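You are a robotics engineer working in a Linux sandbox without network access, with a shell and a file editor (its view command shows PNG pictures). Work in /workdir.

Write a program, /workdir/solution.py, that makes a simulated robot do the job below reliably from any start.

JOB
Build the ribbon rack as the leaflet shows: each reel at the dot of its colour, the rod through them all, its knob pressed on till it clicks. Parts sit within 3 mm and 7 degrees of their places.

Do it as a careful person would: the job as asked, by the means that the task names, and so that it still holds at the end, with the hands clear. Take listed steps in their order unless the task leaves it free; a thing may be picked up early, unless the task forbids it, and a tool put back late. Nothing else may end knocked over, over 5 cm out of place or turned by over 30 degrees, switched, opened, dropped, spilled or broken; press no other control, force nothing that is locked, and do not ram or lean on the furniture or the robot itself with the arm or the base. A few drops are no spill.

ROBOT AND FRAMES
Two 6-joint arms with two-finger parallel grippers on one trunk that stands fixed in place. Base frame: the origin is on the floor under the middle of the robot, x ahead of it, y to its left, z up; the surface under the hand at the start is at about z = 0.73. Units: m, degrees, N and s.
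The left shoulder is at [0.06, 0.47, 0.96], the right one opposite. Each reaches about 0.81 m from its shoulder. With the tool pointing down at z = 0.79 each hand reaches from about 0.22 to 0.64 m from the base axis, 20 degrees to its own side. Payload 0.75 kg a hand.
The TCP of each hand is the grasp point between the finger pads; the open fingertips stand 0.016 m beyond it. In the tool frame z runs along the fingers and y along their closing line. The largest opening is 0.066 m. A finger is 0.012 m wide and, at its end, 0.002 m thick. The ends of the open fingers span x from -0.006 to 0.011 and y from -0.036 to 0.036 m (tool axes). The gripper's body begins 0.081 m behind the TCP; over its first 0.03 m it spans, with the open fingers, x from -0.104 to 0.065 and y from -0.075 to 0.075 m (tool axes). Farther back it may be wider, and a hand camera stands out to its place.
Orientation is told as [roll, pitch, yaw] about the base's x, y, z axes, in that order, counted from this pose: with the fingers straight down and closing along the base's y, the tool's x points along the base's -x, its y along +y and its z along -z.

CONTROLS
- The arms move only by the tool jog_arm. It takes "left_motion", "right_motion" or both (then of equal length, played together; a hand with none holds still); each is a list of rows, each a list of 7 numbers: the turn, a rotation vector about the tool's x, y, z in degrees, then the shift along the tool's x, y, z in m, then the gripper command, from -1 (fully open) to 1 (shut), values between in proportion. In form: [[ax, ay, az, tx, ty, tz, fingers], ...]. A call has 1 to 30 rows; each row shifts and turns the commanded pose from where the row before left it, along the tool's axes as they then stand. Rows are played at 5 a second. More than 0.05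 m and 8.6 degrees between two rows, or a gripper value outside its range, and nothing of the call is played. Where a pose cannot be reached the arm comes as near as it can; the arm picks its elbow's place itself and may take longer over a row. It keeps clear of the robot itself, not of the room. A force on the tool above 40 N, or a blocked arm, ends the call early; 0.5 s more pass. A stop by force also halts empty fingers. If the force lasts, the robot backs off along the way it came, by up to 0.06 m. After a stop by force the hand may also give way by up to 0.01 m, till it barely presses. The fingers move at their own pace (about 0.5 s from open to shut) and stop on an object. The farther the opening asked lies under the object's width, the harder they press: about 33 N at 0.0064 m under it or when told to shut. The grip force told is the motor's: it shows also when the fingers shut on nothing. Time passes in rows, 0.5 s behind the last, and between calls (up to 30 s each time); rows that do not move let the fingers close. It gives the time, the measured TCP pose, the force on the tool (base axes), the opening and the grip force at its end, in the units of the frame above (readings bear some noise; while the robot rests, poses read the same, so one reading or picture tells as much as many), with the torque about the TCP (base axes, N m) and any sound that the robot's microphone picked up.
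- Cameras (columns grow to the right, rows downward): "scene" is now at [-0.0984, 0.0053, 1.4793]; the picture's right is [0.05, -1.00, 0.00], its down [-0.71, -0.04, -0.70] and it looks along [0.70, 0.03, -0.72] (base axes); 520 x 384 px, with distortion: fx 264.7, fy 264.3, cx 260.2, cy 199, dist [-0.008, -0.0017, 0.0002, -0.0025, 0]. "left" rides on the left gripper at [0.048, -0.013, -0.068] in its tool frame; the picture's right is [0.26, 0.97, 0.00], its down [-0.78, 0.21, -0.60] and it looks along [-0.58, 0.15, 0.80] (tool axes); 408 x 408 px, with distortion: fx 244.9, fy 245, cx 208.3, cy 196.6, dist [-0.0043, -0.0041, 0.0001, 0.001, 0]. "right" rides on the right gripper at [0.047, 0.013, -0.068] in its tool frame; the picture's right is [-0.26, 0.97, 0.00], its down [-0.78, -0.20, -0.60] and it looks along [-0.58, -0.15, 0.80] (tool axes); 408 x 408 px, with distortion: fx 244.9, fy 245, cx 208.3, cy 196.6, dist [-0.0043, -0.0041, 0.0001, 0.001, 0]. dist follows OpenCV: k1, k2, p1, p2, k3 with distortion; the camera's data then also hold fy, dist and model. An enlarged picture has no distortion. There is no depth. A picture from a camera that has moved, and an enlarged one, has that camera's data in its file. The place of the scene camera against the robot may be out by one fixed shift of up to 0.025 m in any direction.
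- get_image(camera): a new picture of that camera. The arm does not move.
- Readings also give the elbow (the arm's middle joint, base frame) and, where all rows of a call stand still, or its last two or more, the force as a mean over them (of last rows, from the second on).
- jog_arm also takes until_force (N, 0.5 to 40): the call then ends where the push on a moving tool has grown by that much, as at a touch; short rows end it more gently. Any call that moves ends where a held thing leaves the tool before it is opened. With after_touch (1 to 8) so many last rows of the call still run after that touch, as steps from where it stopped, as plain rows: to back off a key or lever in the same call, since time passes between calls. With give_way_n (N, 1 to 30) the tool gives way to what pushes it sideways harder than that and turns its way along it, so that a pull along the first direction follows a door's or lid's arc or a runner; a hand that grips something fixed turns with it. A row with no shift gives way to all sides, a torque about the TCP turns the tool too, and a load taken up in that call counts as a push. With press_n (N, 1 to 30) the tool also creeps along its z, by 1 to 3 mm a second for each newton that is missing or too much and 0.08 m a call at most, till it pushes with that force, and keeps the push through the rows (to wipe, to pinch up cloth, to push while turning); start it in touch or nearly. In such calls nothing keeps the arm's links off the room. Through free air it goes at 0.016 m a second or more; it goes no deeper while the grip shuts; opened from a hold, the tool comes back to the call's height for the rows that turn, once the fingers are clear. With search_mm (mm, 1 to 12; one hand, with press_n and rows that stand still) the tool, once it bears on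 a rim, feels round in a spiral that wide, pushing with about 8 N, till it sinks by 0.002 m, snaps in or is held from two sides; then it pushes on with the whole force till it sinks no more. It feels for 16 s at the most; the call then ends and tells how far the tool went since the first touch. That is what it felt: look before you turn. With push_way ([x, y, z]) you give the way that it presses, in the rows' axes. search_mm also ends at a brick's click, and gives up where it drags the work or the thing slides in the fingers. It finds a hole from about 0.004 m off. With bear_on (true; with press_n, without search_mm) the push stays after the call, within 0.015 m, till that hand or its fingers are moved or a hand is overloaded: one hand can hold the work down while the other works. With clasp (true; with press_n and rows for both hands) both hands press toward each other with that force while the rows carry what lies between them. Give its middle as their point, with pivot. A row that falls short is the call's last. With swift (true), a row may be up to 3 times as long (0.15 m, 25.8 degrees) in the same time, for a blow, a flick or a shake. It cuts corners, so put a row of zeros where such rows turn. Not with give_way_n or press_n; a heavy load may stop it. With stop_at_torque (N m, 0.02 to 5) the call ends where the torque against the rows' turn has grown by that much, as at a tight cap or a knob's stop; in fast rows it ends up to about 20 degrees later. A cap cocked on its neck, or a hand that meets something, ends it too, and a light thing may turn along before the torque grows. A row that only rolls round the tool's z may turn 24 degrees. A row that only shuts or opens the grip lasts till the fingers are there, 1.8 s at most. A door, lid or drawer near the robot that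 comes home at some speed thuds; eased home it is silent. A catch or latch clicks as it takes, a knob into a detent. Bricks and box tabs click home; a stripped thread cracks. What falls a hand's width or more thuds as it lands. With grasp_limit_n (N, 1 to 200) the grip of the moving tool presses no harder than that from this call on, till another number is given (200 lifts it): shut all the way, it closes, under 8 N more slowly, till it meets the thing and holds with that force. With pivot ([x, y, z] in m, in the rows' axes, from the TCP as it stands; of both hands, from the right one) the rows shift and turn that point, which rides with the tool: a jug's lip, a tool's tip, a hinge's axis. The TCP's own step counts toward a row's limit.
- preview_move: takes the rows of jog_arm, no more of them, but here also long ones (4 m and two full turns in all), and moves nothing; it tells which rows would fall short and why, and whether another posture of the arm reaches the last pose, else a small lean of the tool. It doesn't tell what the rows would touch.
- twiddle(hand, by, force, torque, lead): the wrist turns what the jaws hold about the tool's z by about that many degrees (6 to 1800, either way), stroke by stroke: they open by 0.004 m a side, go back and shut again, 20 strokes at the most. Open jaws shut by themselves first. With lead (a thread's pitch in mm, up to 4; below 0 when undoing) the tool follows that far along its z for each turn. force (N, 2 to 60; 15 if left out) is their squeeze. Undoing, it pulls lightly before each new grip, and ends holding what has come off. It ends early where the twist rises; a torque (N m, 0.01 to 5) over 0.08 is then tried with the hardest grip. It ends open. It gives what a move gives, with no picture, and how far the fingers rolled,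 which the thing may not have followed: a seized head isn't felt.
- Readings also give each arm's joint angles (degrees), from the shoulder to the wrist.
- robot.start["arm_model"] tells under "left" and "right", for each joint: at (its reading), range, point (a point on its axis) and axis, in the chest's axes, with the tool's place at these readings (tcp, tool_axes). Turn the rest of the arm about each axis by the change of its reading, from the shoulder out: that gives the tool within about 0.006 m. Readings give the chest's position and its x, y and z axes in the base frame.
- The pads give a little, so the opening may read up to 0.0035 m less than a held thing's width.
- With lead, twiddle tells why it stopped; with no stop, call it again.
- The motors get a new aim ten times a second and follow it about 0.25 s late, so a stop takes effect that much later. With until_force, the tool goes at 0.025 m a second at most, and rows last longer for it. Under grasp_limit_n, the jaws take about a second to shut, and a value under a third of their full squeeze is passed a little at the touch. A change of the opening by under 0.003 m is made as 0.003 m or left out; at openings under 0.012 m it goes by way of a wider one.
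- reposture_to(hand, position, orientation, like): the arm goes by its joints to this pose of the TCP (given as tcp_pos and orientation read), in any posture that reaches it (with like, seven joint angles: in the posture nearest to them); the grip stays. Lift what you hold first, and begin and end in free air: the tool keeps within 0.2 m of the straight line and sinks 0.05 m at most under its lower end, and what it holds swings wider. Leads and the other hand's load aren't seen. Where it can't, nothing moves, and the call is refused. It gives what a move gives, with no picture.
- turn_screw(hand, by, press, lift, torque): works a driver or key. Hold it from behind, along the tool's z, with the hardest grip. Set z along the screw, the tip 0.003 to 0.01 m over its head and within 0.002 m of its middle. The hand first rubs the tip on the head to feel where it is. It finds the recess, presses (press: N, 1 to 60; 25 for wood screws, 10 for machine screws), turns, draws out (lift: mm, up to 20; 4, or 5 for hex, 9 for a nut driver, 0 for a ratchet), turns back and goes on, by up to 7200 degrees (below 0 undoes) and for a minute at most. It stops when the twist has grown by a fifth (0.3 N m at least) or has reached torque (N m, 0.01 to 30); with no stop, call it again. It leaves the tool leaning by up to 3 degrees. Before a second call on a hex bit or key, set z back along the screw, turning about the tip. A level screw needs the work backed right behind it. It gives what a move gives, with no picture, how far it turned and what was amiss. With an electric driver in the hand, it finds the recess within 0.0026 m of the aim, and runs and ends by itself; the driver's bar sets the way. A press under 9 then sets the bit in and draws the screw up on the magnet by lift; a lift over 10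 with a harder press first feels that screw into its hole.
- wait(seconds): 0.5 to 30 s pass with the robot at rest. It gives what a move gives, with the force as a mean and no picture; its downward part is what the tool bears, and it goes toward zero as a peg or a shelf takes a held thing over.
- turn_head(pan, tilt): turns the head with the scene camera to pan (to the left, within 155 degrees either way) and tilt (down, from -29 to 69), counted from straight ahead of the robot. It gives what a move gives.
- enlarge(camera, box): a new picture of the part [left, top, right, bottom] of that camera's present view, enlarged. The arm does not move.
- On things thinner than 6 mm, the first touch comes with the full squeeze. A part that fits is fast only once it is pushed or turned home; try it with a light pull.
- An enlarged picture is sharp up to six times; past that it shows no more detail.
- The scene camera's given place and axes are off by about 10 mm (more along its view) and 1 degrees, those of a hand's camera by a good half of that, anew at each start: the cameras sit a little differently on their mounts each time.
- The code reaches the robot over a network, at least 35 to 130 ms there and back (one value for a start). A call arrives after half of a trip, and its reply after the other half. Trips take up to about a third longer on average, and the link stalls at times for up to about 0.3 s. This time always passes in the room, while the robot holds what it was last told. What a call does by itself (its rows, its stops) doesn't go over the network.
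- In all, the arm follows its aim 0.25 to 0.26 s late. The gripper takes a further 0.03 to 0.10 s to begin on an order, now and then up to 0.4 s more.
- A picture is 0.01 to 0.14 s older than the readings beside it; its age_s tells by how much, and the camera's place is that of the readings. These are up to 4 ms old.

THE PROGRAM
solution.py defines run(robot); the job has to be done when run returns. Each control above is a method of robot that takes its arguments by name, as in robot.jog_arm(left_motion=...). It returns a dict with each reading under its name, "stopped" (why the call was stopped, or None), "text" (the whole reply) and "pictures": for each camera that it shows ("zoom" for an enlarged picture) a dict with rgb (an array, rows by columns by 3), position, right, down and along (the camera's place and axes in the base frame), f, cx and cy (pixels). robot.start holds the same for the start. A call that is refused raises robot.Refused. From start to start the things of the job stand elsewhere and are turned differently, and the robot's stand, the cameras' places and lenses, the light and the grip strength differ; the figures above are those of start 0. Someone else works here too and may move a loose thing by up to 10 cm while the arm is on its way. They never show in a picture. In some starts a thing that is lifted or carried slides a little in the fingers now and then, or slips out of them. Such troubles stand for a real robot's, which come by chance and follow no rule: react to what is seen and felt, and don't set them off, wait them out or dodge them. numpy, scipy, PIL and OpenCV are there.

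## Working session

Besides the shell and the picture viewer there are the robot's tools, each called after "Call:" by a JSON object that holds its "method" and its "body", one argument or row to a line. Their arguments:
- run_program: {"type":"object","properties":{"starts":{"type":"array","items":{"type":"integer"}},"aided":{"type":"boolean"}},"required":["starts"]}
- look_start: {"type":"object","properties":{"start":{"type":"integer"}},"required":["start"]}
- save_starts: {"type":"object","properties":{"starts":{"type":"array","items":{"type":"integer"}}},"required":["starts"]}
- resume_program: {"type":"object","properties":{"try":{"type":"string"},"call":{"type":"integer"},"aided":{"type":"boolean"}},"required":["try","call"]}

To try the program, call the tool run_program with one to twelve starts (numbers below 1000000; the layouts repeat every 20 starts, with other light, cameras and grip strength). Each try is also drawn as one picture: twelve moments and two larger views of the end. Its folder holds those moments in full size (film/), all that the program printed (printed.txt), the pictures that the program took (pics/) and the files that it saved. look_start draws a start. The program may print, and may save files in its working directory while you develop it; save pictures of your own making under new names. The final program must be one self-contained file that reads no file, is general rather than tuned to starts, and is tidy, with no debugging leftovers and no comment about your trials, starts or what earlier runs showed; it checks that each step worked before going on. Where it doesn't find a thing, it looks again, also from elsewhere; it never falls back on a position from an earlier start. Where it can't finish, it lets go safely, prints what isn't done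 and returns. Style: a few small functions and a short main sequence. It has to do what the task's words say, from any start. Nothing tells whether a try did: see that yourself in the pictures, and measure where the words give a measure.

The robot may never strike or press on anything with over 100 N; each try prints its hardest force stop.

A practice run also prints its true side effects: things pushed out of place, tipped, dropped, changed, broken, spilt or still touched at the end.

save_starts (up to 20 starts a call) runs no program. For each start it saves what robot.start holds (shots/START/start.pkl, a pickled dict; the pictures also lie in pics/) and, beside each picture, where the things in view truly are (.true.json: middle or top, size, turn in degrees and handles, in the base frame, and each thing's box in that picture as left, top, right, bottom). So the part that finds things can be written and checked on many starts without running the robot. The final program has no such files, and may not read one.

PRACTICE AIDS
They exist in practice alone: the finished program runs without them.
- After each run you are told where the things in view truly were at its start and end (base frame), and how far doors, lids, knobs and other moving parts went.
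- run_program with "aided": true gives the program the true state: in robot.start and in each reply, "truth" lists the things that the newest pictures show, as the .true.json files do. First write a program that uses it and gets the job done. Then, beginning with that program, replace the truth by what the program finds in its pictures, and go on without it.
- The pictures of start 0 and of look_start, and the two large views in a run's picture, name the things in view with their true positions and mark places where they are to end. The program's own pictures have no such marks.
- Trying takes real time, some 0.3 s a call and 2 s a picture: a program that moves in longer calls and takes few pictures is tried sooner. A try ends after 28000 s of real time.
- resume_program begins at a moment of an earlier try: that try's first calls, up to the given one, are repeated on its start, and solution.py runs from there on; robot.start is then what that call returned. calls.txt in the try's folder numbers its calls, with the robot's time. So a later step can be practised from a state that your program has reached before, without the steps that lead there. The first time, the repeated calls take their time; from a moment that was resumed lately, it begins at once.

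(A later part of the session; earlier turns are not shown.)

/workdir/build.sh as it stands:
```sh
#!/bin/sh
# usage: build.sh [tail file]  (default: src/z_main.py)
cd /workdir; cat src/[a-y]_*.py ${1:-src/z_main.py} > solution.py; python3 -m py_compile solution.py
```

Call:
{"method": "run_program", "body": {
  "starts": [520,521,522,523,524,525,526,527,528,529,530,531]
}}

```text
start 520: the program ran to its end; ended at 1287 s after 966 calls; force stops 0; side effects: none; picture: runs/069_start520/film.png
truly, at the start (base frame, m): ribbon rack base middle [0.581, 0.029, 0.759], turned -94.0 degrees; rack end middle [0.402, -0.253, 0.766], turned -90.0 degrees; rack end middle [0.401, -0.343, 0.766], turned -90.0 degrees; rack divider middle [0.567, -0.204, 0.766], turned -90.0 degrees; rack divider middle [0.567, -0.252, 0.766], turned -90.0 degrees; rack divider middle [0.566, -0.3, 0.766], turned -90.0 degrees; rack divider middle [0.566, -0.348, 0.766], turned -90.0 degrees; rack divider middle [0.566, -0.396, 0.766], turned -90.0 degrees; ribbon reel middle [0.435, 0.302, 0.767], turned 0.0 degrees; ribbon reel middle [0.56, 0.226, 0.767], turned 0.0 degrees; ribbon reel middle [0.436, 0.377, 0.767], turned 0.0 degrees; ribbon reel middle [0.561, 0.376, 0.767], turned 0.0 degrees; ribbon reel middle [0.435, 0.227, 0.767], turned 0.0 degrees; ribbon reel middle [0.56, 0.301, 0.767], turned 0.0 degrees; reel rod middle [0.423, -0.004, 0.755], turned 180.0 degrees; guide rail middle [0.376, -0.003, 0.75], turned -90.0 degrees
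truly, at the end (base frame, m): ribbon rack base middle [0.533, 0.017, 0.759], turned -89.0 degrees; rack end middle [0.531, 0.119, 0.786], turned -88.0 degrees; rack end middle [0.536, -0.085, 0.786], turned 92.0 degrees; rack divider middle [0.532, 0.086, 0.786], turned -89.0 degrees; rack divider middle [0.533, 0.051, 0.786], turned -89.0 degrees; rack divider middle [0.533, 0.017, 0.786], turned -89.0 degrees; rack divider middle [0.534, -0.017, 0.786], turned -89.0 degrees; rack divider middle [0.535, -0.051, 0.786], turned -89.0 degrees; ribbon reel middle [0.531, 0.102, 0.799], turned 1.0 degrees; ribbon reel middle [0.533, 0.069, 0.799], turned 1.0 degrees; ribbon reel middle [0.533, 0.035, 0.799], turned 1.0 degrees; ribbon reel middle [0.533, 0.0, 0.799], turned 1.0 degrees; ribbon reel middle [0.533, -0.034, 0.799], turned 1.0 degrees; ribbon reel middle [0.536, -0.066, 0.799], turned 1.0 degrees; reel rod middle [0.534, 0.016, 0.798], turned -179.0 degrees; guide rail middle [0.583, 0.019, 0.787], turned -89.0 degrees

start 521: the program ran to its end; ended at 1393 s after 1066 calls; force stops 0; side effects: none; picture: runs/069_start521/film.png
truly, at the start (base frame, m): ribbon rack base middle [0.501, 0.017, 0.759], turned 76.0 degrees; rack end middle [0.346, -0.265, 0.766], turned -90.0 degrees; rack end middle [0.346, -0.355, 0.766], turned -90.0 degrees; rack divider middle [0.511, -0.214, 0.766], turned -90.0 degrees; rack divider middle [0.511, -0.262, 0.766], turned -90.0 degrees; rack divider middle [0.511, -0.31, 0.766], turned -90.0 degrees; rack divider middle [0.511, -0.358, 0.766], turned -90.0 degrees; rack divider middle [0.511, -0.406, 0.766], turned -90.0 degrees; ribbon reel middle [0.373, 0.291, 0.767], turned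 0.0 degrees; ribbon reel middle [0.498, 0.216, 0.767], turned 0.0 degrees; ribbon reel middle [0.372, 0.366, 0.767], turned 0.0 degrees; ribbon reel middle [0.497, 0.366, 0.767], turned 0.0 degrees; ribbon reel middle [0.373, 0.216, 0.767], turned 0.0 degrees; ribbon reel middle [0.498, 0.291, 0.767], turned 0.0 degrees; reel rod middle [0.364, -0.015, 0.755], turned -180.0 degrees; guide rail middle [0.317, -0.015, 0.75], turned -90.0 degrees
truly, at the end (base frame, m): ribbon rack base middle [0.458, -0.009, 0.759], turned 90.0 degrees; rack end middle [0.458, 0.093, 0.786], turned -89.0 degrees; rack end middle [0.459, -0.111, 0.786], turned -90.0 degrees; rack divider middle [0.458, 0.059, 0.786], turned -90.0 degrees; rack divider middle [0.458, 0.025, 0.786], turned -90.0 degrees; rack divider middle [0.458, -0.009, 0.786], turned -91.0 degrees; rack divider middle [0.458, -0.043, 0.786], turned -90.0 degrees; rack divider middle [0.458, -0.076, 0.786], turned -90.0 degrees; ribbon reel middle [0.458, -0.093, 0.799], turned 0.0 degrees; ribbon reel middle [0.459, -0.06, 0.799], turned -1.0 degrees; ribbon reel middle [0.458, -0.027, 0.799], turned 178.0 degrees; ribbon reel middle [0.458, 0.008, 0.799], turned -1.0 degrees; ribbon reel middle [0.457, 0.041, 0.799], turned 0.0 degrees; ribbon reel middle [0.458, 0.074, 0.799], turned 0.0 degrees; reel rod middle [0.459, -0.007, 0.798], turned -180.0 degrees; guide rail middle [0.509, -0.009, 0.787], turned -90.0 degrees

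start 522: the program ran to its end; ended at 1176 s after 923 calls; force stops 0; side effects: none; picture: runs/069_start522/film.png
truly, at the start (base frame, m): ribbon rack base middle [0.479, -0.001, 0.759], turned -89.0 degrees; rack end middle [0.359, -0.253, 0.766], turned -89.0 degrees; rack end middle [0.361, -0.343, 0.766], turned -89.0 degrees; rack divider middle [0.523, -0.2, 0.766], turned -89.0 degrees; rack divider middle [0.524, -0.248, 0.766], turned -89.0 degrees; rack divider middle [0.525, -0.296, 0.766], turned -89.0 degrees; rack divider middle [0.526, -0.344, 0.766], turned -89.0 degrees; rack divider middle [0.527, -0.392, 0.766], turned -89.0 degrees; ribbon reel middle [0.377, 0.302, 0.767], turned 1.0 degrees; ribbon reel middle [0.504, 0.23, 0.767], turned 1.0 degrees; ribbon reel middle [0.376, 0.377, 0.767], turned 1.0 degrees; ribbon reel middle [0.501, 0.38, 0.767], turned 1.0 degrees; ribbon reel middle [0.379, 0.227, 0.767], turned 1.0 degrees; ribbon reel middle [0.502, 0.305, 0.767], turned 1.0 degrees; reel rod middle [0.373, -0.004, 0.755], turned -179.0 degrees; guide rail middle [0.326, -0.004, 0.75], turned -89.0 degrees
truly, at the end (base frame, m): ribbon rack base middle [0.479, -0.001, 0.759], turned -89.0 degrees; rack end middle [0.477, 0.101, 0.786], turned -89.0 degrees; rack end middle [0.482, -0.103, 0.786], turned -89.0 degrees; rack divider middle [0.478, 0.068, 0.786], turned -89.0 degrees; rack divider middle [0.479, 0.034, 0.786], turned -89.0 degrees; rack divider middle [0.48, 0.0, 0.786], turned -89.0 degrees; rack divider middle [0.48, -0.034, 0.786], turned -89.0 degrees; rack divider middle [0.481, -0.068, 0.786], turned -89.0 degrees; ribbon reel middle [0.478, 0.085, 0.799], turned -179.0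 degrees; ribbon reel middle [0.479, 0.051, 0.799], turned 1.0 degrees; ribbon reel middle [0.48, 0.017, 0.799], turned -179.0 degrees; ribbon reel middle [0.479, -0.019, 0.799], turned 1.0 degrees; ribbon reel middle [0.48, -0.053, 0.799], turned 1.0 degrees; ribbon reel middle [0.482, -0.084, 0.799], turned 1.0 degrees; reel rod middle [0.48, -0.002, 0.798], turned -179.0 degrees; guide rail middle [0.529, 0.0, 0.787], turned -89.0 degrees

start 523: the program ran to its end; ended at 1309 s after 1082 calls; force stops 0; side effects: none; picture: runs/069_start523/film.png
truly, at the start (base frame, m): ribbon rack base middle [0.547, -0.148, 0.759], turned 88.0 degrees; rack end middle [0.392, -0.369, 0.766], turned -90.0 degrees; rack end middle [0.392, -0.459, 0.766], turned -90.0 degrees; rack divider middle [0.557, -0.319, 0.766], turned -90.0 degrees; rack divider middle [0.557, -0.367, 0.766], turned -90.0 degrees; rack divider middle [0.557, -0.415, 0.766], turned -90.0 degrees; rack divider middle [0.557, -0.463, 0.766], turned -90.0 degrees; rack divider middle [0.557, -0.511, 0.766], turned -90.0 degrees; ribbon reel middle [0.422, 0.186, 0.767], turned 0.0 degrees; ribbon reel middle [0.547, 0.111, 0.767], turned 0.0 degrees; ribbon reel middle [0.422, 0.261, 0.767], turned 0.0 degrees; ribbon reel middle [0.547, 0.261, 0.767], turned 0.0 degrees; ribbon reel middle [0.422, 0.111, 0.767], turned 0.0 degrees; ribbon reel middle [0.547, 0.186, 0.767], turned 0.0 degrees; reel rod middle [0.411, -0.12, 0.755], turned 180.0 degrees; guide rail middle [0.364, -0.119, 0.75], turned -90.0 degrees
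truly, at the end (base frame, m): ribbon rack base middle [0.515, -0.131, 0.759], turned 89.0 degrees; rack end middle [0.516, -0.029, 0.786], turned -91.0 degrees; rack end middle [0.513, -0.233, 0.786], turned -91.0 degrees; rack divider middle [0.516, -0.064, 0.786], turned -91.0 degrees; rack divider middle [0.515, -0.097, 0.786], turned -91.0 degrees; rack divider middle [0.515, -0.132, 0.786], turned -91.0 degrees; rack divider middle [0.514, -0.165, 0.786], turned -91.0 degrees; rack divider middle [0.514, -0.2, 0.786], turned -91.0 degrees; ribbon reel middle [0.513, -0.215, 0.799], turned -1.0 degrees; ribbon reel middle [0.514, -0.183, 0.799], turned -4.0 degrees; ribbon reel middle [0.515, -0.148, 0.799], turned -1.0 degrees; ribbon reel middle [0.516, -0.114, 0.799], turned 179.0 degrees; ribbon reel middle [0.515, -0.08, 0.799], turned 179.0 degrees; ribbon reel middle [0.517, -0.049, 0.799], turned -1.0 degrees; reel rod middle [0.514, -0.13, 0.798], turned 179.0 degrees; guide rail middle [0.564, -0.132, 0.787], turned -91.0 degrees

start 524: the program ran to its end; ended at 1132 s after 881 calls; force stops 0; side effects: none; picture: runs/069_start524/film.png
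truly, at the start (base frame, m): ribbon rack base middle [0.443, 0.024, 0.759], turned -99.0 degrees; rack end middle [0.31, -0.247, 0.766], turned -90.0 degrees; rack end middle [0.309, -0.337, 0.766], turned -90.0 degrees; rack divider middle [0.475, -0.198, 0.766], turned -90.0 degrees; rack divider middle [0.475, -0.246, 0.766], turned -90.0 degrees; rack divider middle [0.475, -0.294, 0.766], turned -90.0 degrees; rack divider middle [0.474, -0.342, 0.766], turned -90.0 degrees; rack divider middle [0.474, -0.39, 0.766], turned -90.0 degrees; ribbon reel middle [0.342, 0.308, 0.767], turned 0.0 degrees; ribbon reel middle [0.467, 0.232, 0.767], turned 0.0 degrees; ribbon reel middle [0.343, 0.383, 0.767], turned 0.0 degrees; ribbon reel middle [0.468, 0.382, 0.767], turned 0.0 degrees; ribbon reel middle [0.342, 0.233, 0.767], turned 0.0 degrees; ribbon reel middle [0.467, 0.307, 0.767], turned 0.0 degrees; reel rod middle [0.33, 0.002, 0.755], turned 180.0 degrees; guide rail middle [0.283, 0.003, 0.75], turned -90.0 degrees
truly, at the end (base frame, m): ribbon rack base middle [0.432, 0.018, 0.759], turned -92.0 degrees; rack end middle [0.435, 0.119, 0.786], turned 88.0 degrees; rack end middle [0.429, -0.084, 0.786], turned 88.0 degrees; rack divider middle [0.434, 0.086, 0.786], turned -92.0 degrees; rack divider middle [0.433, 0.052, 0.786], turned -92.0 degrees; rack divider middle [0.432, 0.018, 0.786], turned -92.0 degrees; rack divider middle [0.431, -0.016, 0.786], turned -92.0 degrees; rack divider middle [0.43, -0.05, 0.786], turned -92.0 degrees; ribbon reel middle [0.435, 0.103, 0.799], turned 178.0 degrees; ribbon reel middle [0.434, 0.067, 0.799], turned -2.0 degrees; ribbon reel middle [0.433, 0.033, 0.799], turned 179.0 degrees; ribbon reel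 middle [0.432, 0.0, 0.799], turned -2.0 degrees; ribbon reel middle [0.431, -0.032, 0.799], turned 178.0 degrees; ribbon reel middle [0.431, -0.066, 0.799], turned -2.0 degrees; reel rod middle [0.431, 0.016, 0.798], turned 178.0 degrees; guide rail middle [0.482, 0.016, 0.787], turned -91.0 degrees

start 525: the program ran to its end; ended at 1151 s after 918 calls; force stops 0; side effects: none; picture: runs/069_start525/film.png
truly, at the start (base frame, m): ribbon rack base middle [0.524, 0.048, 0.759], turned -94.0 degrees; rack end middle [0.361, -0.269, 0.766], turned -88.0 degrees; rack end middle [0.364, -0.359, 0.766], turned -88.0 degrees; rack divider middle [0.524, -0.213, 0.766], turned -88.0 degrees; rack divider middle [0.525, -0.261, 0.766], turned -88.0 degrees; rack divider middle [0.527, -0.309, 0.766], turned -88.0 degrees; rack divider middle [0.529, -0.357, 0.766], turned -88.0 degrees; rack divider middle [0.531, -0.405, 0.766], turned -88.0 degrees; ribbon reel middle [0.37, 0.287, 0.767], turned 2.0 degrees; ribbon reel middle [0.497, 0.217, 0.767], turned 2.0 degrees; ribbon reel middle [0.367, 0.362, 0.767], turned 2.0 degrees; ribbon reel middle [0.492, 0.367, 0.767], turned 2.0 degrees; ribbon reel middle [0.372, 0.212, 0.767], turned 2.0 degrees; ribbon reel middle [0.495, 0.292, 0.767], turned 2.0 degrees; reel rod middle [0.371, -0.019, 0.755], turned -178.0 degrees; guide rail middle [0.324, -0.02, 0.75], turned -88.0 degrees
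truly, at the end (base frame, m): ribbon rack base middle [0.485, 0.006, 0.759], turned -88.0 degrees; rack end middle [0.481, 0.108, 0.786], turned -89.0 degrees; rack end middle [0.488, -0.096, 0.786], turned -89.0 degrees; rack divider middle [0.483, 0.074, 0.786], turned -88.0 degrees; rack divider middle [0.484, 0.04, 0.786], turned -88.0 degrees; rack divider middle [0.485, 0.006, 0.786], turned -88.0 degrees; rack divider middle [0.487, -0.028, 0.786], turned -88.0 degrees; rack divider middle [0.488, -0.062, 0.786], turned -88.0 degrees; ribbon reel middle [0.483, 0.091, 0.799], turned -178.0 degrees; ribbon reel middle [0.484, 0.056, 0.799], turned 2.0 degrees; ribbon reel middle [0.485, 0.021, 0.799], turned -178.0 degrees; ribbon reel middle [0.485, -0.01, 0.799], turned 2.0 degrees; ribbon reel middle [0.488, -0.046, 0.799], turned 2.0 degrees; ribbon reel middle [0.487, -0.078, 0.799], turned 2.0 degrees; reel rod middle [0.485, 0.004, 0.798], turned -178.0 degrees; guide rail middle [0.534, 0.006, 0.787], turned -88.0 degrees

start 526: the program ran to its end; ended at 1236 s after 986 calls; force stops 0; side effects: none; picture: runs/069_start526/film.png
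truly, at the start (base frame, m): ribbon rack base middle [0.488, -0.016, 0.759], turned -87.0 degrees; rack end middle [0.351, -0.306, 0.766], turned -91.0 degrees; rack end middle [0.349, -0.396, 0.766], turned -91.0 degrees; rack divider middle [0.517, -0.259, 0.766], turned -91.0 degrees; rack divider middle [0.516, -0.307, 0.766], turned -91.0 degrees; rack divider middle [0.515, -0.355, 0.766], turned -91.0 degrees; rack divider middle [0.514, -0.403, 0.766], turned -91.0 degrees; rack divider middle [0.513, -0.451, 0.766], turned -91.0 degrees; ribbon reel middle [0.39, 0.249, 0.767], turned -1.0 degrees; ribbon reel middle [0.513, 0.172, 0.767], turned -1.0 degrees; ribbon reel middle [0.391, 0.324, 0.767], turned -1.0 degrees; ribbon reel middle [0.516, 0.322, 0.767], turned -1.0 degrees; ribbon reel middle [0.388, 0.174, 0.767], turned -1.0 degrees; ribbon reel middle [0.515, 0.247, 0.767], turned -1.0 degrees; reel rod middle [0.374, -0.057, 0.755], turned 179.0 degrees; guide rail middle [0.327, -0.055, 0.75], turned -91.0 degrees
truly, at the end (base frame, m): ribbon rack base middle [0.478, -0.042, 0.759], turned -90.0 degrees; rack end middle [0.478, 0.06, 0.786], turned 90.0 degrees; rack end middle [0.479, -0.144, 0.786], turned -90.0 degrees; rack divider middle [0.478, 0.026, 0.786], turned -90.0 degrees; rack divider middle [0.478, -0.007, 0.786], turned -90.0 degrees; rack divider middle [0.478, -0.042, 0.786], turned -90.0 degrees; rack divider middle [0.479, -0.075, 0.786], turned -90.0 degrees; rack divider middle [0.479, -0.11, 0.786], turned -90.0 degrees; ribbon reel middle [0.479, 0.043, 0.799], turned 0.0 degrees; ribbon reel middle [0.479, 0.008, 0.799], turned 0.0 degrees; ribbon reel middle [0.477, -0.024, 0.799], turned 0.0 degrees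; ribbon reel middle [0.477, -0.06, 0.799], turned 0.0 degrees; ribbon reel middle [0.479, -0.093, 0.799], turned 0.0 degrees; ribbon reel middle [0.478, -0.126, 0.799], turned 0.0 degrees; reel rod middle [0.479, -0.043, 0.798], turned -180.0 degrees; guide rail middle [0.528, -0.042, 0.787], turned -90.0 degrees

start 527: the program ran to its end; ended at 1032 s after 896 calls; force stops 0; side effects: none; picture: runs/069_start527/film.png
truly, at the start (base frame, m): ribbon rack base middle [0.479, -0.061, 0.759], turned -90.0 degrees; rack end middle [0.353, -0.31, 0.766], turned -90.0 degrees; rack end middle [0.353, -0.4, 0.766], turned -90.0 degrees; rack divider middle [0.518, -0.261, 0.766], turned -90.0 degrees; rack divider middle [0.518, -0.309, 0.766], turned -90.0 degrees; rack divider middle [0.518, -0.357, 0.766], turned -90.0 degrees; rack divider middle [0.518, -0.405, 0.766], turned -90.0 degrees; rack divider middle [0.518, -0.453, 0.766], turned -90.0 degrees; ribbon reel middle [0.384, 0.245, 0.767], turned 0.0 degrees; ribbon reel middle [0.508, 0.169, 0.767], turned 0.0 degrees; ribbon reel middle [0.384, 0.32, 0.767], turned 0.0 degrees; ribbon reel middle [0.509, 0.319, 0.767], turned 0.0 degrees; ribbon reel middle [0.383, 0.17, 0.767], turned 0.0 degrees; ribbon reel middle [0.509, 0.244, 0.767], turned 0.0 degrees; reel rod middle [0.373, -0.061, 0.755], turned 180.0 degrees; guide rail middle [0.326, -0.06, 0.75], turned -90.0 degrees
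truly, at the end (base frame, m): ribbon rack base middle [0.478, -0.061, 0.759], turned -90.0 degrees; rack end middle [0.479, 0.041, 0.786], turned -90.0 degrees; rack end middle [0.479, -0.163, 0.786], turned -90.0 degrees; rack divider middle [0.478, 0.007, 0.786], turned -89.0 degrees; rack divider middle [0.478, -0.028, 0.786], turned -90.0 degrees; rack divider middle [0.479, -0.061, 0.786], turned -90.0 degrees; rack divider middle [0.479, -0.095, 0.786], turned -90.0 degrees; rack divider middle [0.479, -0.129, 0.786], turned -90.0 degrees; ribbon reel middle [0.477, 0.023, 0.799], turned 0.0 degrees; ribbon reel middle [0.477, -0.009, 0.799], turned 0.0 degrees; ribbon reel middle [0.478, -0.045, 0.799], turned 0.0 degrees; ribbon reel middle [0.479, -0.079, 0.799], turned 0.0 degrees; ribbon reel middle [0.478, -0.112, 0.799], turned 0.0 degrees; ribbon reel middle [0.478, -0.145, 0.799], turned 0.0 degrees; reel rod middle [0.479, -0.062, 0.798], turned -180.0 degrees; guide rail middle [0.529, -0.061, 0.787], turned -90.0 degrees

start 528: the program ran to its end; ended at 1166 s after 954 calls; force stops 0; side effects: none; picture: runs/069_start528/film.png
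truly, at the start (base frame, m): ribbon rack base middle [0.53, -0.01, 0.759], turned -90.0 degrees; rack end middle [0.405, -0.26, 0.766], turned -90.0 degrees; rack end middle [0.405, -0.35, 0.766], turned -90.0 degrees; rack divider middle [0.57, -0.21, 0.766], turned -90.0 degrees; rack divider middle [0.57, -0.258, 0.766], turned -90.0 degrees; rack divider middle [0.57, -0.306, 0.766], turned -90.0 degrees; rack divider middle [0.57, -0.354, 0.766], turned -90.0 degrees; rack divider middle [0.57, -0.402, 0.766], turned -90.0 degrees; ribbon reel middle [0.434, 0.295, 0.767], turned 0.0 degrees; ribbon reel middle [0.559, 0.22, 0.767], turned 0.0 degrees; ribbon reel middle [0.434, 0.37, 0.767], turned 0.0 degrees; ribbon reel middle [0.559, 0.37, 0.767], turned 0.0 degrees; ribbon reel middle [0.434, 0.22, 0.767], turned 0.0 degrees; ribbon reel middle [0.559, 0.295, 0.767], turned 0.0 degrees; reel rod middle [0.424, -0.011, 0.755], turned -180.0 degrees; guide rail middle [0.377, -0.01, 0.75], turned -90.0 degrees
truly, at the end (base frame, m): ribbon rack base middle [0.53, -0.01, 0.759], turned -90.0 degrees; rack end middle [0.53, 0.092, 0.786], turned -91.0 degrees; rack end middle [0.53, -0.112, 0.786], turned -91.0 degrees; rack divider middle [0.531, 0.058, 0.786], turned -90.0 degrees; rack divider middle [0.531, 0.025, 0.786], turned -90.0 degrees; rack divider middle [0.531, -0.01, 0.786], turned -90.0 degrees; rack divider middle [0.531, -0.044, 0.786], turned -90.0 degrees; rack divider middle [0.53, -0.078, 0.786], turned -90.0 degrees; ribbon reel middle [0.53, 0.076, 0.799], turned 1.0 degrees; ribbon reel middle [0.531, 0.04, 0.799], turned 0.0 degrees; ribbon reel middle [0.531, 0.006, 0.799], turned 0.0 degrees; ribbon reel middle [0.53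, -0.026, 0.799], turned -3.0 degrees; ribbon reel middle [0.531, -0.059, 0.799], turned 0.0 degrees; ribbon reel middle [0.529, -0.094, 0.799], turned 0.0 degrees; reel rod middle [0.53, -0.011, 0.798], turned 180.0 degrees; guide rail middle [0.58, -0.01, 0.787], turned -90.0 degrees

start 529: the program ran to its end; ended at 1298 s after 1030 calls; force stops 0; side effects: none; picture: runs/069_start529/film.png
truly, at the start (base frame, m): ribbon rack base middle [0.542, 0.099, 0.759], turned -74.0 degrees; rack end middle [0.408, -0.196, 0.766], turned -88.0 degrees; rack end middle [0.411, -0.285, 0.766], turned -88.0 degrees; rack divider middle [0.572, -0.141, 0.766], turned -88.0 degrees; rack divider middle [0.573, -0.189, 0.766], turned -88.0 degrees; rack divider middle [0.574, -0.237, 0.766], turned -88.0 degrees; rack divider middle [0.576, -0.285, 0.766], turned -88.0 degrees; rack divider middle [0.577, -0.333, 0.766], turned -88.0 degrees; ribbon reel middle [0.421, 0.36, 0.767], turned 2.0 degrees; ribbon reel middle [0.548, 0.289, 0.767], turned 2.0 degrees; ribbon reel middle [0.419, 0.435, 0.767], turned 2.0 degrees; ribbon reel middle [0.544, 0.439, 0.767], turned 2.0 degrees; ribbon reel middle [0.424, 0.285, 0.767], turned 2.0 degrees; ribbon reel middle [0.546, 0.364, 0.767], turned 2.0 degrees; reel rod middle [0.42, 0.054, 0.755], turned -178.0 degrees; guide rail middle [0.373, 0.054, 0.75], turned -88.0 degrees
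truly, at the end (base frame, m): ribbon rack base middle [0.519, 0.072, 0.759], turned -85.0 degrees; rack end middle [0.511, 0.173, 0.786], turned -85.0 degrees; rack end middle [0.528, -0.03, 0.786], turned 95.0 degrees; rack divider middle [0.514, 0.14, 0.786], turned -85.0 degrees; rack divider middle [0.517, 0.106, 0.786], turned -85.0 degrees; rack divider middle [0.52, 0.072, 0.786], turned -85.0 degrees; rack divider middle [0.522, 0.038, 0.786], turned -85.0 degrees; rack divider middle [0.525, 0.005, 0.786], turned -85.0 degrees; ribbon reel middle [0.512, 0.156, 0.799], turned -175.0 degrees; ribbon reel middle [0.515, 0.123, 0.799], turned 5.0 degrees; ribbon reel middle [0.518, 0.09, 0.799], turned -175.0 degrees; ribbon reel middle [0.521, 0.056, 0.799], turned 5.0 degrees; ribbon reel middle [0.525, 0.02, 0.799], turned 5.0 degrees; ribbon reel middle [0.525, -0.01, 0.799], turned 5.0 degrees; reel rod middle [0.519, 0.071, 0.798], turned -175.0 degrees; guide rail middle [0.568, 0.076, 0.787], turned -85.0 degrees

start 530: the program ran to its end; ended at 1130 s after 904 calls; force stops 0; side effects: none; picture: runs/069_start530/film.png
truly, at the start (base frame, m): ribbon rack base middle [0.479, -0.012, 0.759], turned -89.0 degrees; rack end middle [0.358, -0.264, 0.766], turned -89.0 degrees; rack end middle [0.359, -0.354, 0.766], turned -89.0 degrees; rack divider middle [0.522, -0.212, 0.766], turned -89.0 degrees; rack divider middle [0.523, -0.26, 0.766], turned -89.0 degrees; rack divider middle [0.523, -0.308, 0.766], turned -89.0 degrees; rack divider middle [0.524, -0.356, 0.766], turned -89.0 degrees; rack divider middle [0.525, -0.404, 0.766], turned -89.0 degrees; ribbon reel middle [0.378, 0.291, 0.767], turned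 1.0 degrees; ribbon reel middle [0.504, 0.218, 0.767], turned 1.0 degrees; ribbon reel middle [0.377, 0.366, 0.767], turned 1.0 degrees; ribbon reel middle [0.502, 0.368, 0.767], turned 1.0 degrees; ribbon reel middle [0.379, 0.216, 0.767], turned 1.0 degrees; ribbon reel middle [0.503, 0.293, 0.767], turned 1.0 degrees; reel rod middle [0.373, -0.015, 0.755], turned -179.0 degrees; guide rail middle [0.326, -0.015, 0.75], turned -89.0 degrees
truly, at the end (base frame, m): ribbon rack base middle [0.478, -0.011, 0.759], turned -89.0 degrees; rack end middle [0.475, 0.091, 0.786], turned 90.0 degrees; rack end middle [0.479, -0.113, 0.786], turned 90.0 degrees; rack divider middle [0.476, 0.056, 0.786], turned -89.0 degrees; rack divider middle [0.477, 0.023, 0.786], turned -89.0 degrees; rack divider middle [0.478, -0.012, 0.786], turned -89.0 degrees; rack divider middle [0.478, -0.045, 0.786], turned -89.0 degrees; rack divider middle [0.479, -0.079, 0.786], turned -89.0 degrees; ribbon reel middle [0.475, 0.072, 0.799], turned -179.0 degrees; ribbon reel middle [0.477, 0.039, 0.799], turned 1.0 degrees; ribbon reel middle [0.478, 0.006, 0.799], turned -179.0 degrees; ribbon reel middle [0.479, -0.029, 0.799], turned 1.0 degrees; ribbon reel middle [0.479, -0.063, 0.799], turned 1.0 degrees; ribbon reel middle [0.48, -0.096, 0.799], turned 1.0 degrees; reel rod middle [0.477, -0.013, 0.798], turned -179.0 degrees; guide rail middle [0.526, -0.01, 0.787], turned -89.0 degrees

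start 531: the program ran to its end; ended at 1185 s after 1010 calls; force stops 0; side effects: none; picture: runs/069_start531/film.png
truly, at the start (base frame, m): ribbon rack base middle [0.531, -0.115, 0.759], turned -91.0 degrees; rack end middle [0.4, -0.362, 0.766], turned -91.0 degrees; rack end middle [0.398, -0.452, 0.766], turned -91.0 degrees; rack divider middle [0.566, -0.315, 0.766], turned -91.0 degrees; rack divider middle [0.565, -0.363, 0.766], turned -91.0 degrees; rack divider middle [0.564, -0.411, 0.766], turned -91.0 degrees; rack divider middle [0.563, -0.459, 0.766], turned -91.0 degrees; rack divider middle [0.562, -0.507, 0.766], turned -91.0 degrees; ribbon reel middle [0.442, 0.193, 0.767], turned -1.0 degrees; ribbon reel middle [0.565, 0.115, 0.767], turned -1.0 degrees; ribbon reel middle [0.444, 0.268, 0.767], turned -1.0 degrees; ribbon reel middle [0.569, 0.265, 0.767], turned -1.0 degrees; ribbon reel middle [0.44, 0.118, 0.767], turned -1.0 degrees; ribbon reel middle [0.567, 0.19, 0.767], turned -1.0 degrees; reel rod middle [0.425, -0.113, 0.755], turned 179.0 degrees; guide rail middle [0.378, -0.111, 0.75], turned -91.0 degrees
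truly, at the end (base frame, m): ribbon rack base middle [0.53, -0.115, 0.759], turned -91.0 degrees; rack end middle [0.532, -0.013, 0.786], turned -91.0 degrees; rack end middle [0.528, -0.217, 0.786], turned -91.0 degrees; rack divider middle [0.532, -0.047, 0.786], turned -91.0 degrees; rack divider middle [0.531, -0.081, 0.786], turned -91.0 degrees; rack divider middle [0.531, -0.115, 0.786], turned -91.0 degrees; rack divider middle [0.53, -0.149, 0.786], turned -91.0 degrees; rack divider middle [0.529, -0.183, 0.786], turned -91.0 degrees; ribbon reel middle [0.533, -0.03, 0.799], turned -1.0 degrees; ribbon reel middle [0.532, -0.066, 0.799], turned -1.0 degrees; ribbon reel middle [0.531, -0.099, 0.799], turned -1.0 degrees; ribbon reel middle [0.529, -0.132, 0.799], turned -1.0 degrees; ribbon reel middle [0.53, -0.167, 0.799], turned 179.0 degrees; ribbon reel middle [0.528, -0.199, 0.799], turned -1.0 degrees; reel rod middle [0.53, -0.116, 0.798], turned 179.0 degrees; guide rail middle [0.58, -0.115, 0.787], turned -91.0 degrees
```

```bash
cd /workdir; cat sum.sh; cat ends.py; for d in runs/069_*; do echo "== $d $(cat $d/printed.txt | head -3)"; grep -h "^!!\|snap\|click\|TEXT" $d/log.txt | cut -c1-150 | head -8; done; python3 ends.py 069
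```

```text
#!/bin/sh
# compact summary of debug logs
for r in "$@"; do for d in /workdir/runs/$r*; do echo "== $(basename $d)"; cat $d/printed.txt; awk '
/^plan/{pl=pl" "substr($4,1,3)substr($7,1,1); if($0~/-> mat/)pl=pl"m"} /^  s.* attempt /{a++} /^put/{if(a>1)pl=pl"*"a; a=0}
/^!!|TEXT|^END|^locate|^set_aside|False|Traceback|Error/&&!/^match/{if(pl!="")print "  ",pl; pl=""; k=$1 $2 $5 $6 ($2=="DROP"||$1=="locate_part"?$4 $NF:""); if(++seen[k]<=3||$1=="END")print substr($0,1,150); else skipped++} END{if(skipped)print "(" skipped " repeats)"}' $d/log.txt | uniq | head -${N:-30}; done; done
"""montage of the last head close-up of each run: ends.py NNN"""
import sys,glob,json,re,os,cv2,numpy as np
ims=[]
for d in sorted(glob.glob('/workdir/runs/%s*'%sys.argv[1])):
    fs=sorted(glob.glob(d+'/pics/*.png'),key=lambda f:int(re.findall(r'\d+',os.path.basename(f))[0]))
    z=([fs[0]]*2+[f for f in fs if 'zoom' in f])[-2]
    im=cv2.imread(z); im=cv2.resize(im,(400,400),interpolation=cv2.INTER_AREA)[60:330]
    cv2.putText(im,d.split('start')[1],(4,18),0,.6,(255,255,255),2); ims.append(im)
while len(ims)%4: ims.append(ims[0]*0)
cv2.imwrite('/workdir/pics/ends_%s.png'%sys.argv[1],np.vstack([np.hstack(ims[k:k+4]) for k in range(0,len(ims),4)]))
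== runs/069_start520 
   TEXT 843 heard: snap
   both c843 [-2.6, 22.8, 0.1] [-1.4, -23.0, 2.6] snap None
== runs/069_start521 
   TEXT 835 left hand out of reach, approached as far as the arm can: row 7 (row 7: the arm would meet the robot's body; short by 0.004 m and 0.0 degr
   TEXT 940 heard: snap | stopped in row 5 (right hand): the arm was blocked (hand on something outside); the commanded pose is now the measured one
   both c940 [0.9, 0.8, -0.6] [0.2, 0.0, 0.5] snap stopped in row 5 (right hand): the arm was blocked (hand on something outside); the commanded pose 
== runs/069_start522 
   TEXT 764 heard: snap
   both c764 [-1.9, 23.0, 2.7] [-0.6, -24.4, 3.1] snap None
!! grasp c846 1883s Missing rail
== runs/069_start523 
   TEXT 954 heard: snap
   both c954 [1.4, 21.2, 2.9] [-0.8, -22.4, 0.5] snap None
== runs/069_start524 
   TEXT 761 heard: snap
   both c761 [-1.4, 2.0, 1.5] [-0.7, -1.9, 1.1] snap None
== runs/069_start525 
   TEXT 806 heard: snap | stopped in row 5 (right hand): the arm was blocked (hand on something outside); the commanded pose is now the measured one
   both c806 [0.0, 0.5, -0.4] [-0.9, 0.1, -0.1] snap stopped in row 5 (right hand): the arm was blocked (hand on something outside); the commanded pos
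== runs/069_start526 
   TEXT 807 heard: snap
   both c807 [-0.2, 15.5, 4.5] [-1.8, -16.9, 3.8] snap None
== runs/069_start527 
   TEXT 775 heard: snap | stopped in row 5 (left hand): the arm was blocked (hand on something outside); the commanded pose is now the measured one
   both c775 [-1.7, 1.3, 0.8] [0.5, 0.7, 0.1] snap stopped in row 5 (left hand): the arm was blocked (hand on something outside); the commanded pose i
== runs/069_start528 
   TEXT 836 heard: snap
   both c836 [-0.3, -0.8, 0.5] [-2.4, -1.6, 0.4] snap None
== runs/069_start529 
   TEXT 911 heard: snap | stopped in row 5 (right hand): the arm was blocked (hand on something outside); the commanded pose is now the measured one
   both c911 [-0.7, -0.3, -0.3] [0.3, 1.4, -0.2] snap stopped in row 5 (right hand): the arm was blocked (hand on something outside); the commanded po
== runs/069_start530 
   TEXT 781 heard: snap
   both c781 [0.1, 21.3, 1.2] [-0.6, -21.1, 1.6] snap None
== runs/069_start531 
   TEXT 876 stopped in row 5 (left hand): the arm was blocked (hand on something outside); the commanded pose is now the measured one
   TEXT 895 heard: snap | stopped in row 5 (left hand): the arm was blocked (hand on something outside); the commanded pose is now the measured one
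   both c895 [1.2, -0.1, -0.5] [-0.7, -0.5, -0.3] snap stopped in row 5 (left hand): the arm was blocked (hand on something outside); the commanded po
```

View /workdir/pics/ends_069.png

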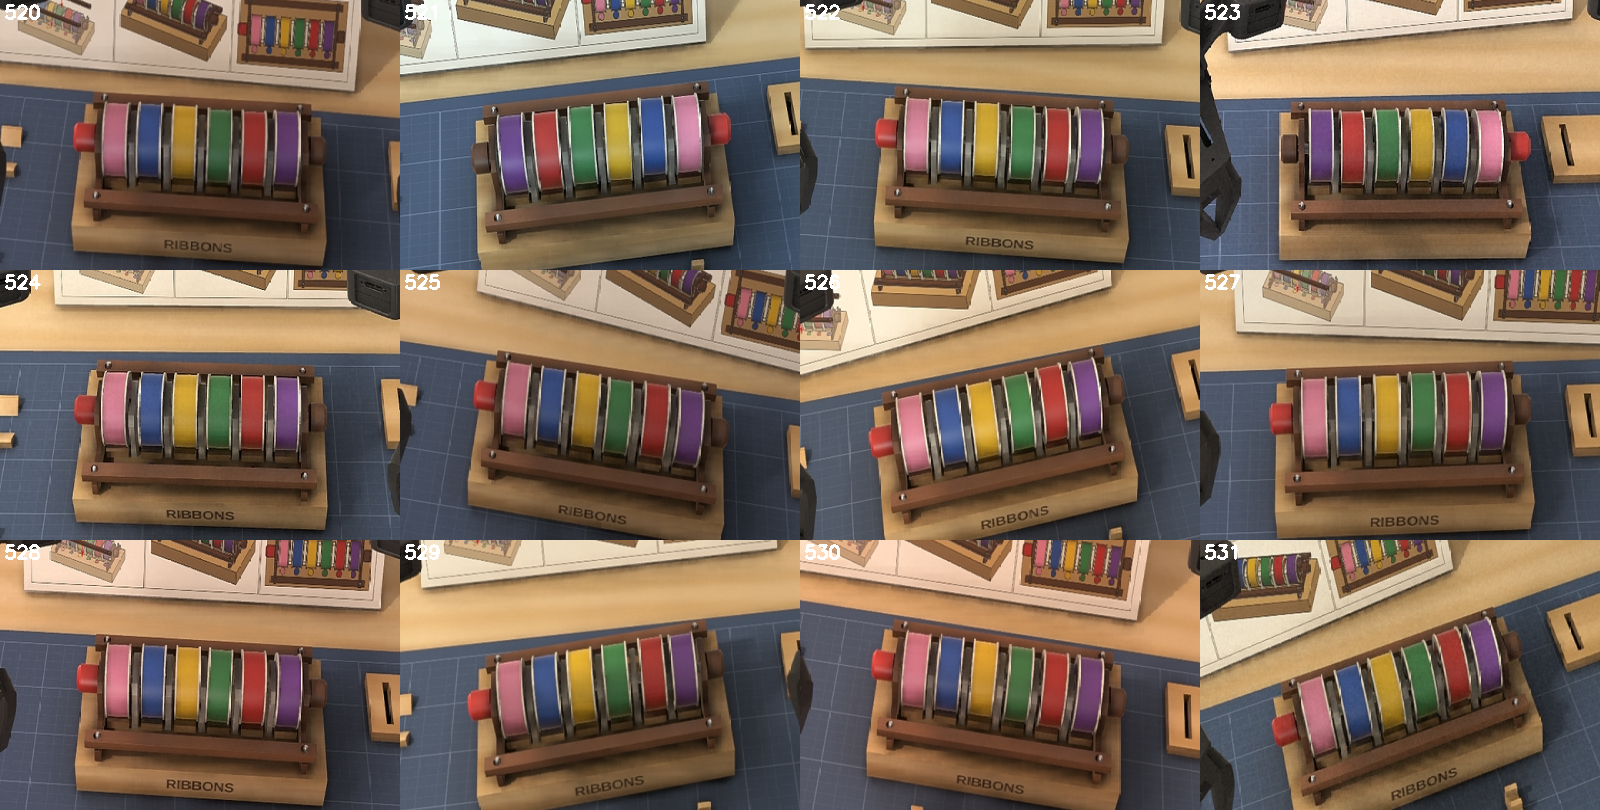

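```bash
cd /workdir; grep -B4 -A8 "^!! grasp" runs/069_start522/log.txt | cut -c1-190; ./build.sh; awk 'length>120' solution.py; python3 -m pyflakes solution.py 2>&1 | head; grep -n "open(\|pickle\|log(\|print(" solution.py; wc -l solution.py; diff <(cat clean_061.py) solution.py | head -150
```

```text
plan c834 1860s rail cost 6.2 right tilt 35 across 12 at [  -0.0 -111.2   13.7] -> base [50.0  0.0 48.0  0.0  0.0  0.0]
  s187 c837 approach l 0.86 | hand 1.1/0.2 | base 0.2/0.1 (0.97 145)
  s188 c838 approach r 0.69 | hand 0.7/0.4 | rail 0.4/0.3 (0.55 69) | base 0.4/0.0 (0.98 106)
  s189 c840 straddle r 0.79 | hand 0.7/0.2 | rail 1.0/0.6 (0.85 59) | base 0.3/0.1 (0.94 66)
!! grasp c846 1883s Missing rail
  s190 c851 locate_part r 0.80 | hand 0.6/0.1
  s191 c855 locate_part l 0.84 | hand 1.1/0.3
  s192 c859 locate_part l 0.80 | hand 0.8/0.1
  s193 confirm 1919s 0.47 (0.96 282) mat [ 149.7  -11.5    6.8 -176.2   -0.5   35.3] [569.6 -24.4 745.8]
  s194 c862 locate_part r 0.84 | hand 0.7/0.2
  s195 c866 locate_part l 0.79 | hand 1.4/0.2
  s196 c870 locate_part l 0.76 | hand 1.2/0.1
  s197 confirm 1971s 0.88 (0.90 326) mat [105.1  -0.6  48.1   1.3   0.2 179.4] [524.8 -14.5 787.1]
python3.13: No module named pyflakes
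111:PAINT_LOGS = np.log(np.array(list(PAINTS.values())) + 25)
559:        log = np.log(rgb + 25)
619:    log = cv2.GaussianBlur(np.log(view.rgb + 25), (0, 0), width * 0.6)
685:        log = np.log(cv2.GaussianBlur(view.rgb, (0, 0), 0.7)[::2, ::2] + 25)
691:        self.unlike = np.min([unlikeness(untinted - np.log((np.exp(PAINT_LOGS) - 25) * light + 25))
1911:        print(f'Stopped: {trouble}. Not in place: {undone}.')
1913 solution.py
356,357c356
< HEAD_PUSHES = [grip((0, ROD_BUTT - 3, -3), 0, 90, t, (0, 0), ((t - 55) / 15) ** 2) for t in (40, 48, 55, 62)]
< KNOB_PUSHES = [grip((0, 14.5, -3), 0, -90, t, (0, 0), ((t - 55) / 15) ** 2) for t in (40, 48, 55, 62)]
---
> HEAD_PUSH, KNOB_PUSH = (grip((0, y, -16.6), 0, -90 * np.sign(y), 20, (0, 0), 0) for y in (ROD_BUTT - 4.7, 15.7))
411c410,411
<         self.table = Body('table', [box((-185, 400), (-500, 460), (-40, -9), 'wood', 500)], mat)
---
>         self.table = Body('table', [box((-185, 400), (-500, 460), (-40, -9), 'wood', 500),
>                                     box((-185, 600), (-900, 900), (-90, -9.5), 'unknown', 500)], mat)
920a921,922
>         if 'passed its limit' in str(reply['stopped']):
>             raise Stuck(f'the {self.name} hand met something')
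924d925
<         return reply
959c960
<         return self.follow(self.line(T, step))
---
>         self.follow(self.line(T, step))
1364,1372c1365,1374
<     for _ in range(3):
<         arm.glide(hand_on(part, way, 28), 10)
<         bench.check(arm, {part: RESTING, bench.kit.base: SLIDING})
<         arm.settle(hand_on(part, way, 26), 1.5)
<         arm.glide(hand_on(part, way, 12), 6)
<         arm.settle(hand_on(part, way, 11), 2.2, 2)
<         arm.glide(hand_on(part, way), 6)
<         if arm.settle(hand_on(part, way), 1.2, 3) < 3.5:
<             return True
---
>     with suppress(Stuck):
>         for _ in range(3):
>             arm.glide(hand_on(part, way, 28), 10)
>             bench.check(arm, {part: RESTING, bench.kit.base: SLIDING})
>             arm.settle(hand_on(part, way, 26), 1.5)
>             arm.glide(hand_on(part, way, 12), 6)
>             arm.settle(hand_on(part, way, 11), 2.2, 2)
>             arm.glide(hand_on(part, way), 6)
>             if arm.settle(hand_on(part, way), 1.2, 3) < 3.5:
>                 return True
1374c1376
<     arm.glide(hand_on(part, way, 32), 6)
---
>     arm.glide(backed(arm.hand.local, 32), 6)
1609c1611
<     """Sets shut fingertips on the rod's head and on the knob and presses them together, ever harder till it clicks."""
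---
>     """Presses the rod's head and the knob together with the flanks of the shut fingers, ever harder till it clicks."""
1611,1612c1613,1618
<     ways = {rod: on_the_spot(bench, rod, HEAD_PUSHES), knob: on_the_spot(bench, knob, KNOB_PUSHES)}
<     travel_both(bench, {way.arm: hand_on(part, way, 30) for part, way in ways.items()})
---
>     ways = {rod: on_the_spot(bench, rod, [HEAD_PUSH]), knob: on_the_spot(bench, knob, [KNOB_PUSH])}
> 
>     def off(part, gap):
>         return pose(rod.world[:3, 1] * (gap if part is knob else -gap)) @ hand_on(part, ways[part])
> 
>     travel_both(bench, {way.arm: off(part, 25) for part, way in ways.items()})
1617,1618c1623,1624
<             way.arm.settle(hand_on(part, way, 6))
<             way.arm.glide(hand_on(part, way), 2)
---
>             way.arm.settle(off(part, 5))
>             way.arm.glide(off(part, -1), 2)
1621c1627
<             way.arm.glide(hand_on(part, way, 30), 6)
---
>             way.arm.glide(off(part, 25), 6)
1843,1845c1849,1853
< def inspect(bench, parts):
<     """Looks over the rack from both sides and from above; raises Missing for a part that is not in it."""
<     base, before = bench.kit.base, [part.local for part in parts]
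---
> def inspect(bench):
>     """Looks over the rack from both sides and from above; raises Missing for a part that is no longer in it."""
>     base = bench.kit.base
>     parts = [part for part in bench.kit.parts if part.parent is base]
>     before = [part.local for part in parts]
1863,1865c1871,1873
<                 return inspect(bench, parts)
<             if left[0].part is bench.kit.rod:
<                 inspect(bench, parts[:-1])
---
>                 return inspect(bench)
>             if left[0].part in (bench.kit.rod, bench.kit.rails[0]):
>                 inspect(bench)
1888,1890c1896,1898
<     with suppress(Stuck, Missing):
<         rise(bench)
<         step_aside(bench)
---
>     for clear in rise, step_aside:
>         with suppress(Stuck, Missing):
>             clear(bench)
```

```bash
cd /workdir; awk '/^plan.*rail/{f=1} f' runs/069_start522/log.txt | cut -c1-210
```

```text
plan c779 1734s rail cost 6.4 left tilt 14 across 12 at [  -0.0 -105.9   14.0] -> base [50.0  0.0 48.0  0.0  0.0  0.0]
  s176 c782 approach r 0.83 | hand 0.4/0.1 | base 0.1/0.1 (0.98 161)
  s177 c783 approach l 0.91 | hand 2.0/0.5 | rail 0.6/0.2 (0.99 92) | base 0.0/0.1 (0.95 94)
  s178 c785 straddle l 0.91 | hand 0.8/0.1 | rail 0.5/0.1 (0.90 89) | base 0.2/0.0 (1.00 44)
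grasp c789 1751s rail open 11.3 grip err [-0.7  0.0  0.8  0.2  0.2 -0.1]
  s179 c790 take l 0.84 | hand 0.6/0.2 | rail 1.2/0.0 (1.00 46) | base 0.1/0.0 (1.00 8)
  s180 c796 attempt l 0.81 | hand 1.5/0.3 | grasp 1.4/0.7 (0.91 352) | base 0.1/0.0 (0.98 177) miss [ 2.3  2.3 54.3 -0.2  1.2  0.3]
  s181 c801 lower_rail l 0.84 | hand 1.0/1.1 | grasp 0.2/1.6 (0.97 468) | base 0.2/0.0 (0.97 489) miss [-1.5 -0.3 20.1  0.5  1.0  0.1]
  s182 c811 lower_rail l 0.84 | hand 1.0/0.5 | grasp 0.5/0.5 (0.92 468) | base 0.1/0.0 (0.97 513) miss [-0.4 -0.6 15.3 -0.1  0.4 -0.2]
  s183 c822 lower_rail l 0.83 | hand 0.7/0.3 | grasp 0.8/1.6 (0.79 342) | base 0.0/0.0 (0.93 467) miss [ 0.6 -1.1  3.9 -2.0  0.1 -0.1]
  s184 c826 put l 0.63 | hand 1.6/1.4 | rail 1.3/0.7 (0.39 291) | base 0.1/0.1 (0.98 81)
put c826 1845s [('rail', array([ 0.1, -1.0,  5.1, -2.7,  0.0, -0.2]))] base [55.4  0.1  0.2]
  s185 c831 inspect r 0.84 | hand 0.6/0.1 | base 0.3/0.1 (0.92 187)
  s186 c834 inspect l 0.88 | hand 1.4/0.4 | base 0.3/0.1 (0.95 745) | end 0.3/0.4 (0.80 124) | end 0.6/0.4 (0.69 154) | divider 0.5/0.2 (0.90 10) | divider 0.7/0.1 (0.85 26) | divider 0.4/0.1 (0.82 17) | divide
inspect c834 1860s ok
plan c834 1860s rail cost 6.2 right tilt 35 across 12 at [  -0.0 -111.2   13.7] -> base [50.0  0.0 48.0  0.0  0.0  0.0]
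  s187 c837 approach l 0.86 | hand 1.1/0.2 | base 0.2/0.1 (0.97 145)
  s188 c838 approach r 0.69 | hand 0.7/0.4 | rail 0.4/0.3 (0.55 69) | base 0.4/0.0 (0.98 106)
  s189 c840 straddle r 0.79 | hand 0.7/0.2 | rail 1.0/0.6 (0.85 59) | base 0.3/0.1 (0.94 66)
!! grasp c846 1883s Missing rail
  s190 c851 locate_part r 0.80 | hand 0.6/0.1
  s191 c855 locate_part l 0.84 | hand 1.1/0.3
  s192 c859 locate_part l 0.80 | hand 0.8/0.1
  s193 confirm 1919s 0.47 (0.96 282) mat [ 149.7  -11.5    6.8 -176.2   -0.5   35.3] [569.6 -24.4 745.8]
  s194 c862 locate_part r 0.84 | hand 0.7/0.2
  s195 c866 locate_part l 0.79 | hand 1.4/0.2
  s196 c870 locate_part l 0.76 | hand 1.2/0.1
  s197 confirm 1971s 0.88 (0.90 326) mat [105.1  -0.6  48.1   1.3   0.2 179.4] [524.8 -14.5 787.1]
locate_part c870 1971s rail base [ 50.0  -0.7  48.1   1.3   0.2 179.2] world middle [524.8 -14.5 787.1]
plan c870 1971s rail cost 4.3 left tilt 14 across 12 at [ -0.0 -40.9  14.0] -> base [-50.0   0.0  48.0   0.0   0.0   0.0]
  s198 c873 approach r 0.81 | hand 0.6/0.1 | base 0.3/0.1 (0.95 151)
  s199 c874 approach l 0.94 | hand 3.0/0.6 | rail 0.6/0.4 (1.00 102) | base 0.2/0.1 (1.00 33)
  s200 c876 straddle l 0.92 | hand 1.0/0.2 | rail 0.1/0.1 (0.94 111) | base 0.1/0.0 (1.00 9)
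grasp c882 1997s rail open 10.8 grip err [-0.6  0.6  0.0 -0.3 -0.1  0.0]
  s201 c883 take l 0.96 | hand 0.7/0.1 | rail 0.5/0.3 (1.00 53) | base 0.0/0.0 (0.00 0)
  s202 c889 attempt l 0.82 | hand 1.2/0.2 | grasp 1.0/1.1 (0.93 302) | base 0.6/0.0 (0.97 455) miss [-0.5 -0.4 54.8 -0.0  1.5 -0.2]
  s203 c894 lower_rail l 0.84 | hand 0.5/0.1 | grasp 0.4/0.3 (0.80 379) | base 0.4/0.0 (0.95 591) miss [ 0.5 -0.9 22.9 -0.1  0.5  0.1]
  s204 c900 lower_rail l 0.81 | hand 0.3/0.1 | grasp 0.4/0.2 (0.76 398) | base 0.0/0.0 (0.96 553) miss [ 0.1  0.2 15.0 -0.1  0.2  0.1]
  s205 c909 lower_rail l 0.84 | hand 0.4/0.1 | grasp 0.2/0.3 (0.80 357) | base 0.1/0.0 (0.98 528) miss [ 0.6 -0.5  0.1 -0.1 -0.4  0.0]
  s206 c913 put l 0.69 | hand 1.4/0.1 | rail 0.1/0.5 (0.50 199) | base 0.3/0.0 (0.93 234)
put c913 2051s [('rail', array([ 0.6, -0.5,  0.0,  0.0, -0.8,  0.1]))] base [55.3  0.5  0.1]
  s207 c918 inspect r 0.89 | hand 0.4/0.1 | base 0.1/0.0 (0.95 112)
  s208 c921 inspect l 0.89 | hand 1.2/0.3 | base 0.2/0.0 (0.96 434) | end 0.4/0.3 (0.80 86) | end 0.5/0.3 (0.63 108) | divider 0.5/0.2 (0.92 13) | divider 0.7/0.3 (0.81 31) | divider 0.5/0.2 (0.85 20) | divider
inspect c921 2063s ok
work c921 2063s ok
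END c923 2067s
```

```bash
cd /workdir; cp solution.py clean_070.py; tail -22 solution.py
```

```text
    for put_down, arm in product((set_aside, leave), bench.arms):
        with suppress(Stuck, Missing):
            if arm.held:
                put_down(bench, arm)
    for clear in rise, step_aside:
        with suppress(Stuck, Missing):
            clear(bench)


def run(robot):
    bench, stages = Bench(robot), []
    try:
        survey(bench)
        stages = leaflet_steps(bench.kit, *match_reels(bench))
        for steps in stages:
            work(bench, steps)
    except Stuck as trouble:
        left = Counter(step.part.name for steps in stages for step in open_steps(steps))
        undone = ', '.join(f'{n} x {name}' for name, n in left.items()) or 'not known'
        print(f'Stopped: {trouble}. Not in place: {undone}.')
    finally:
        withdraw(bench)
```

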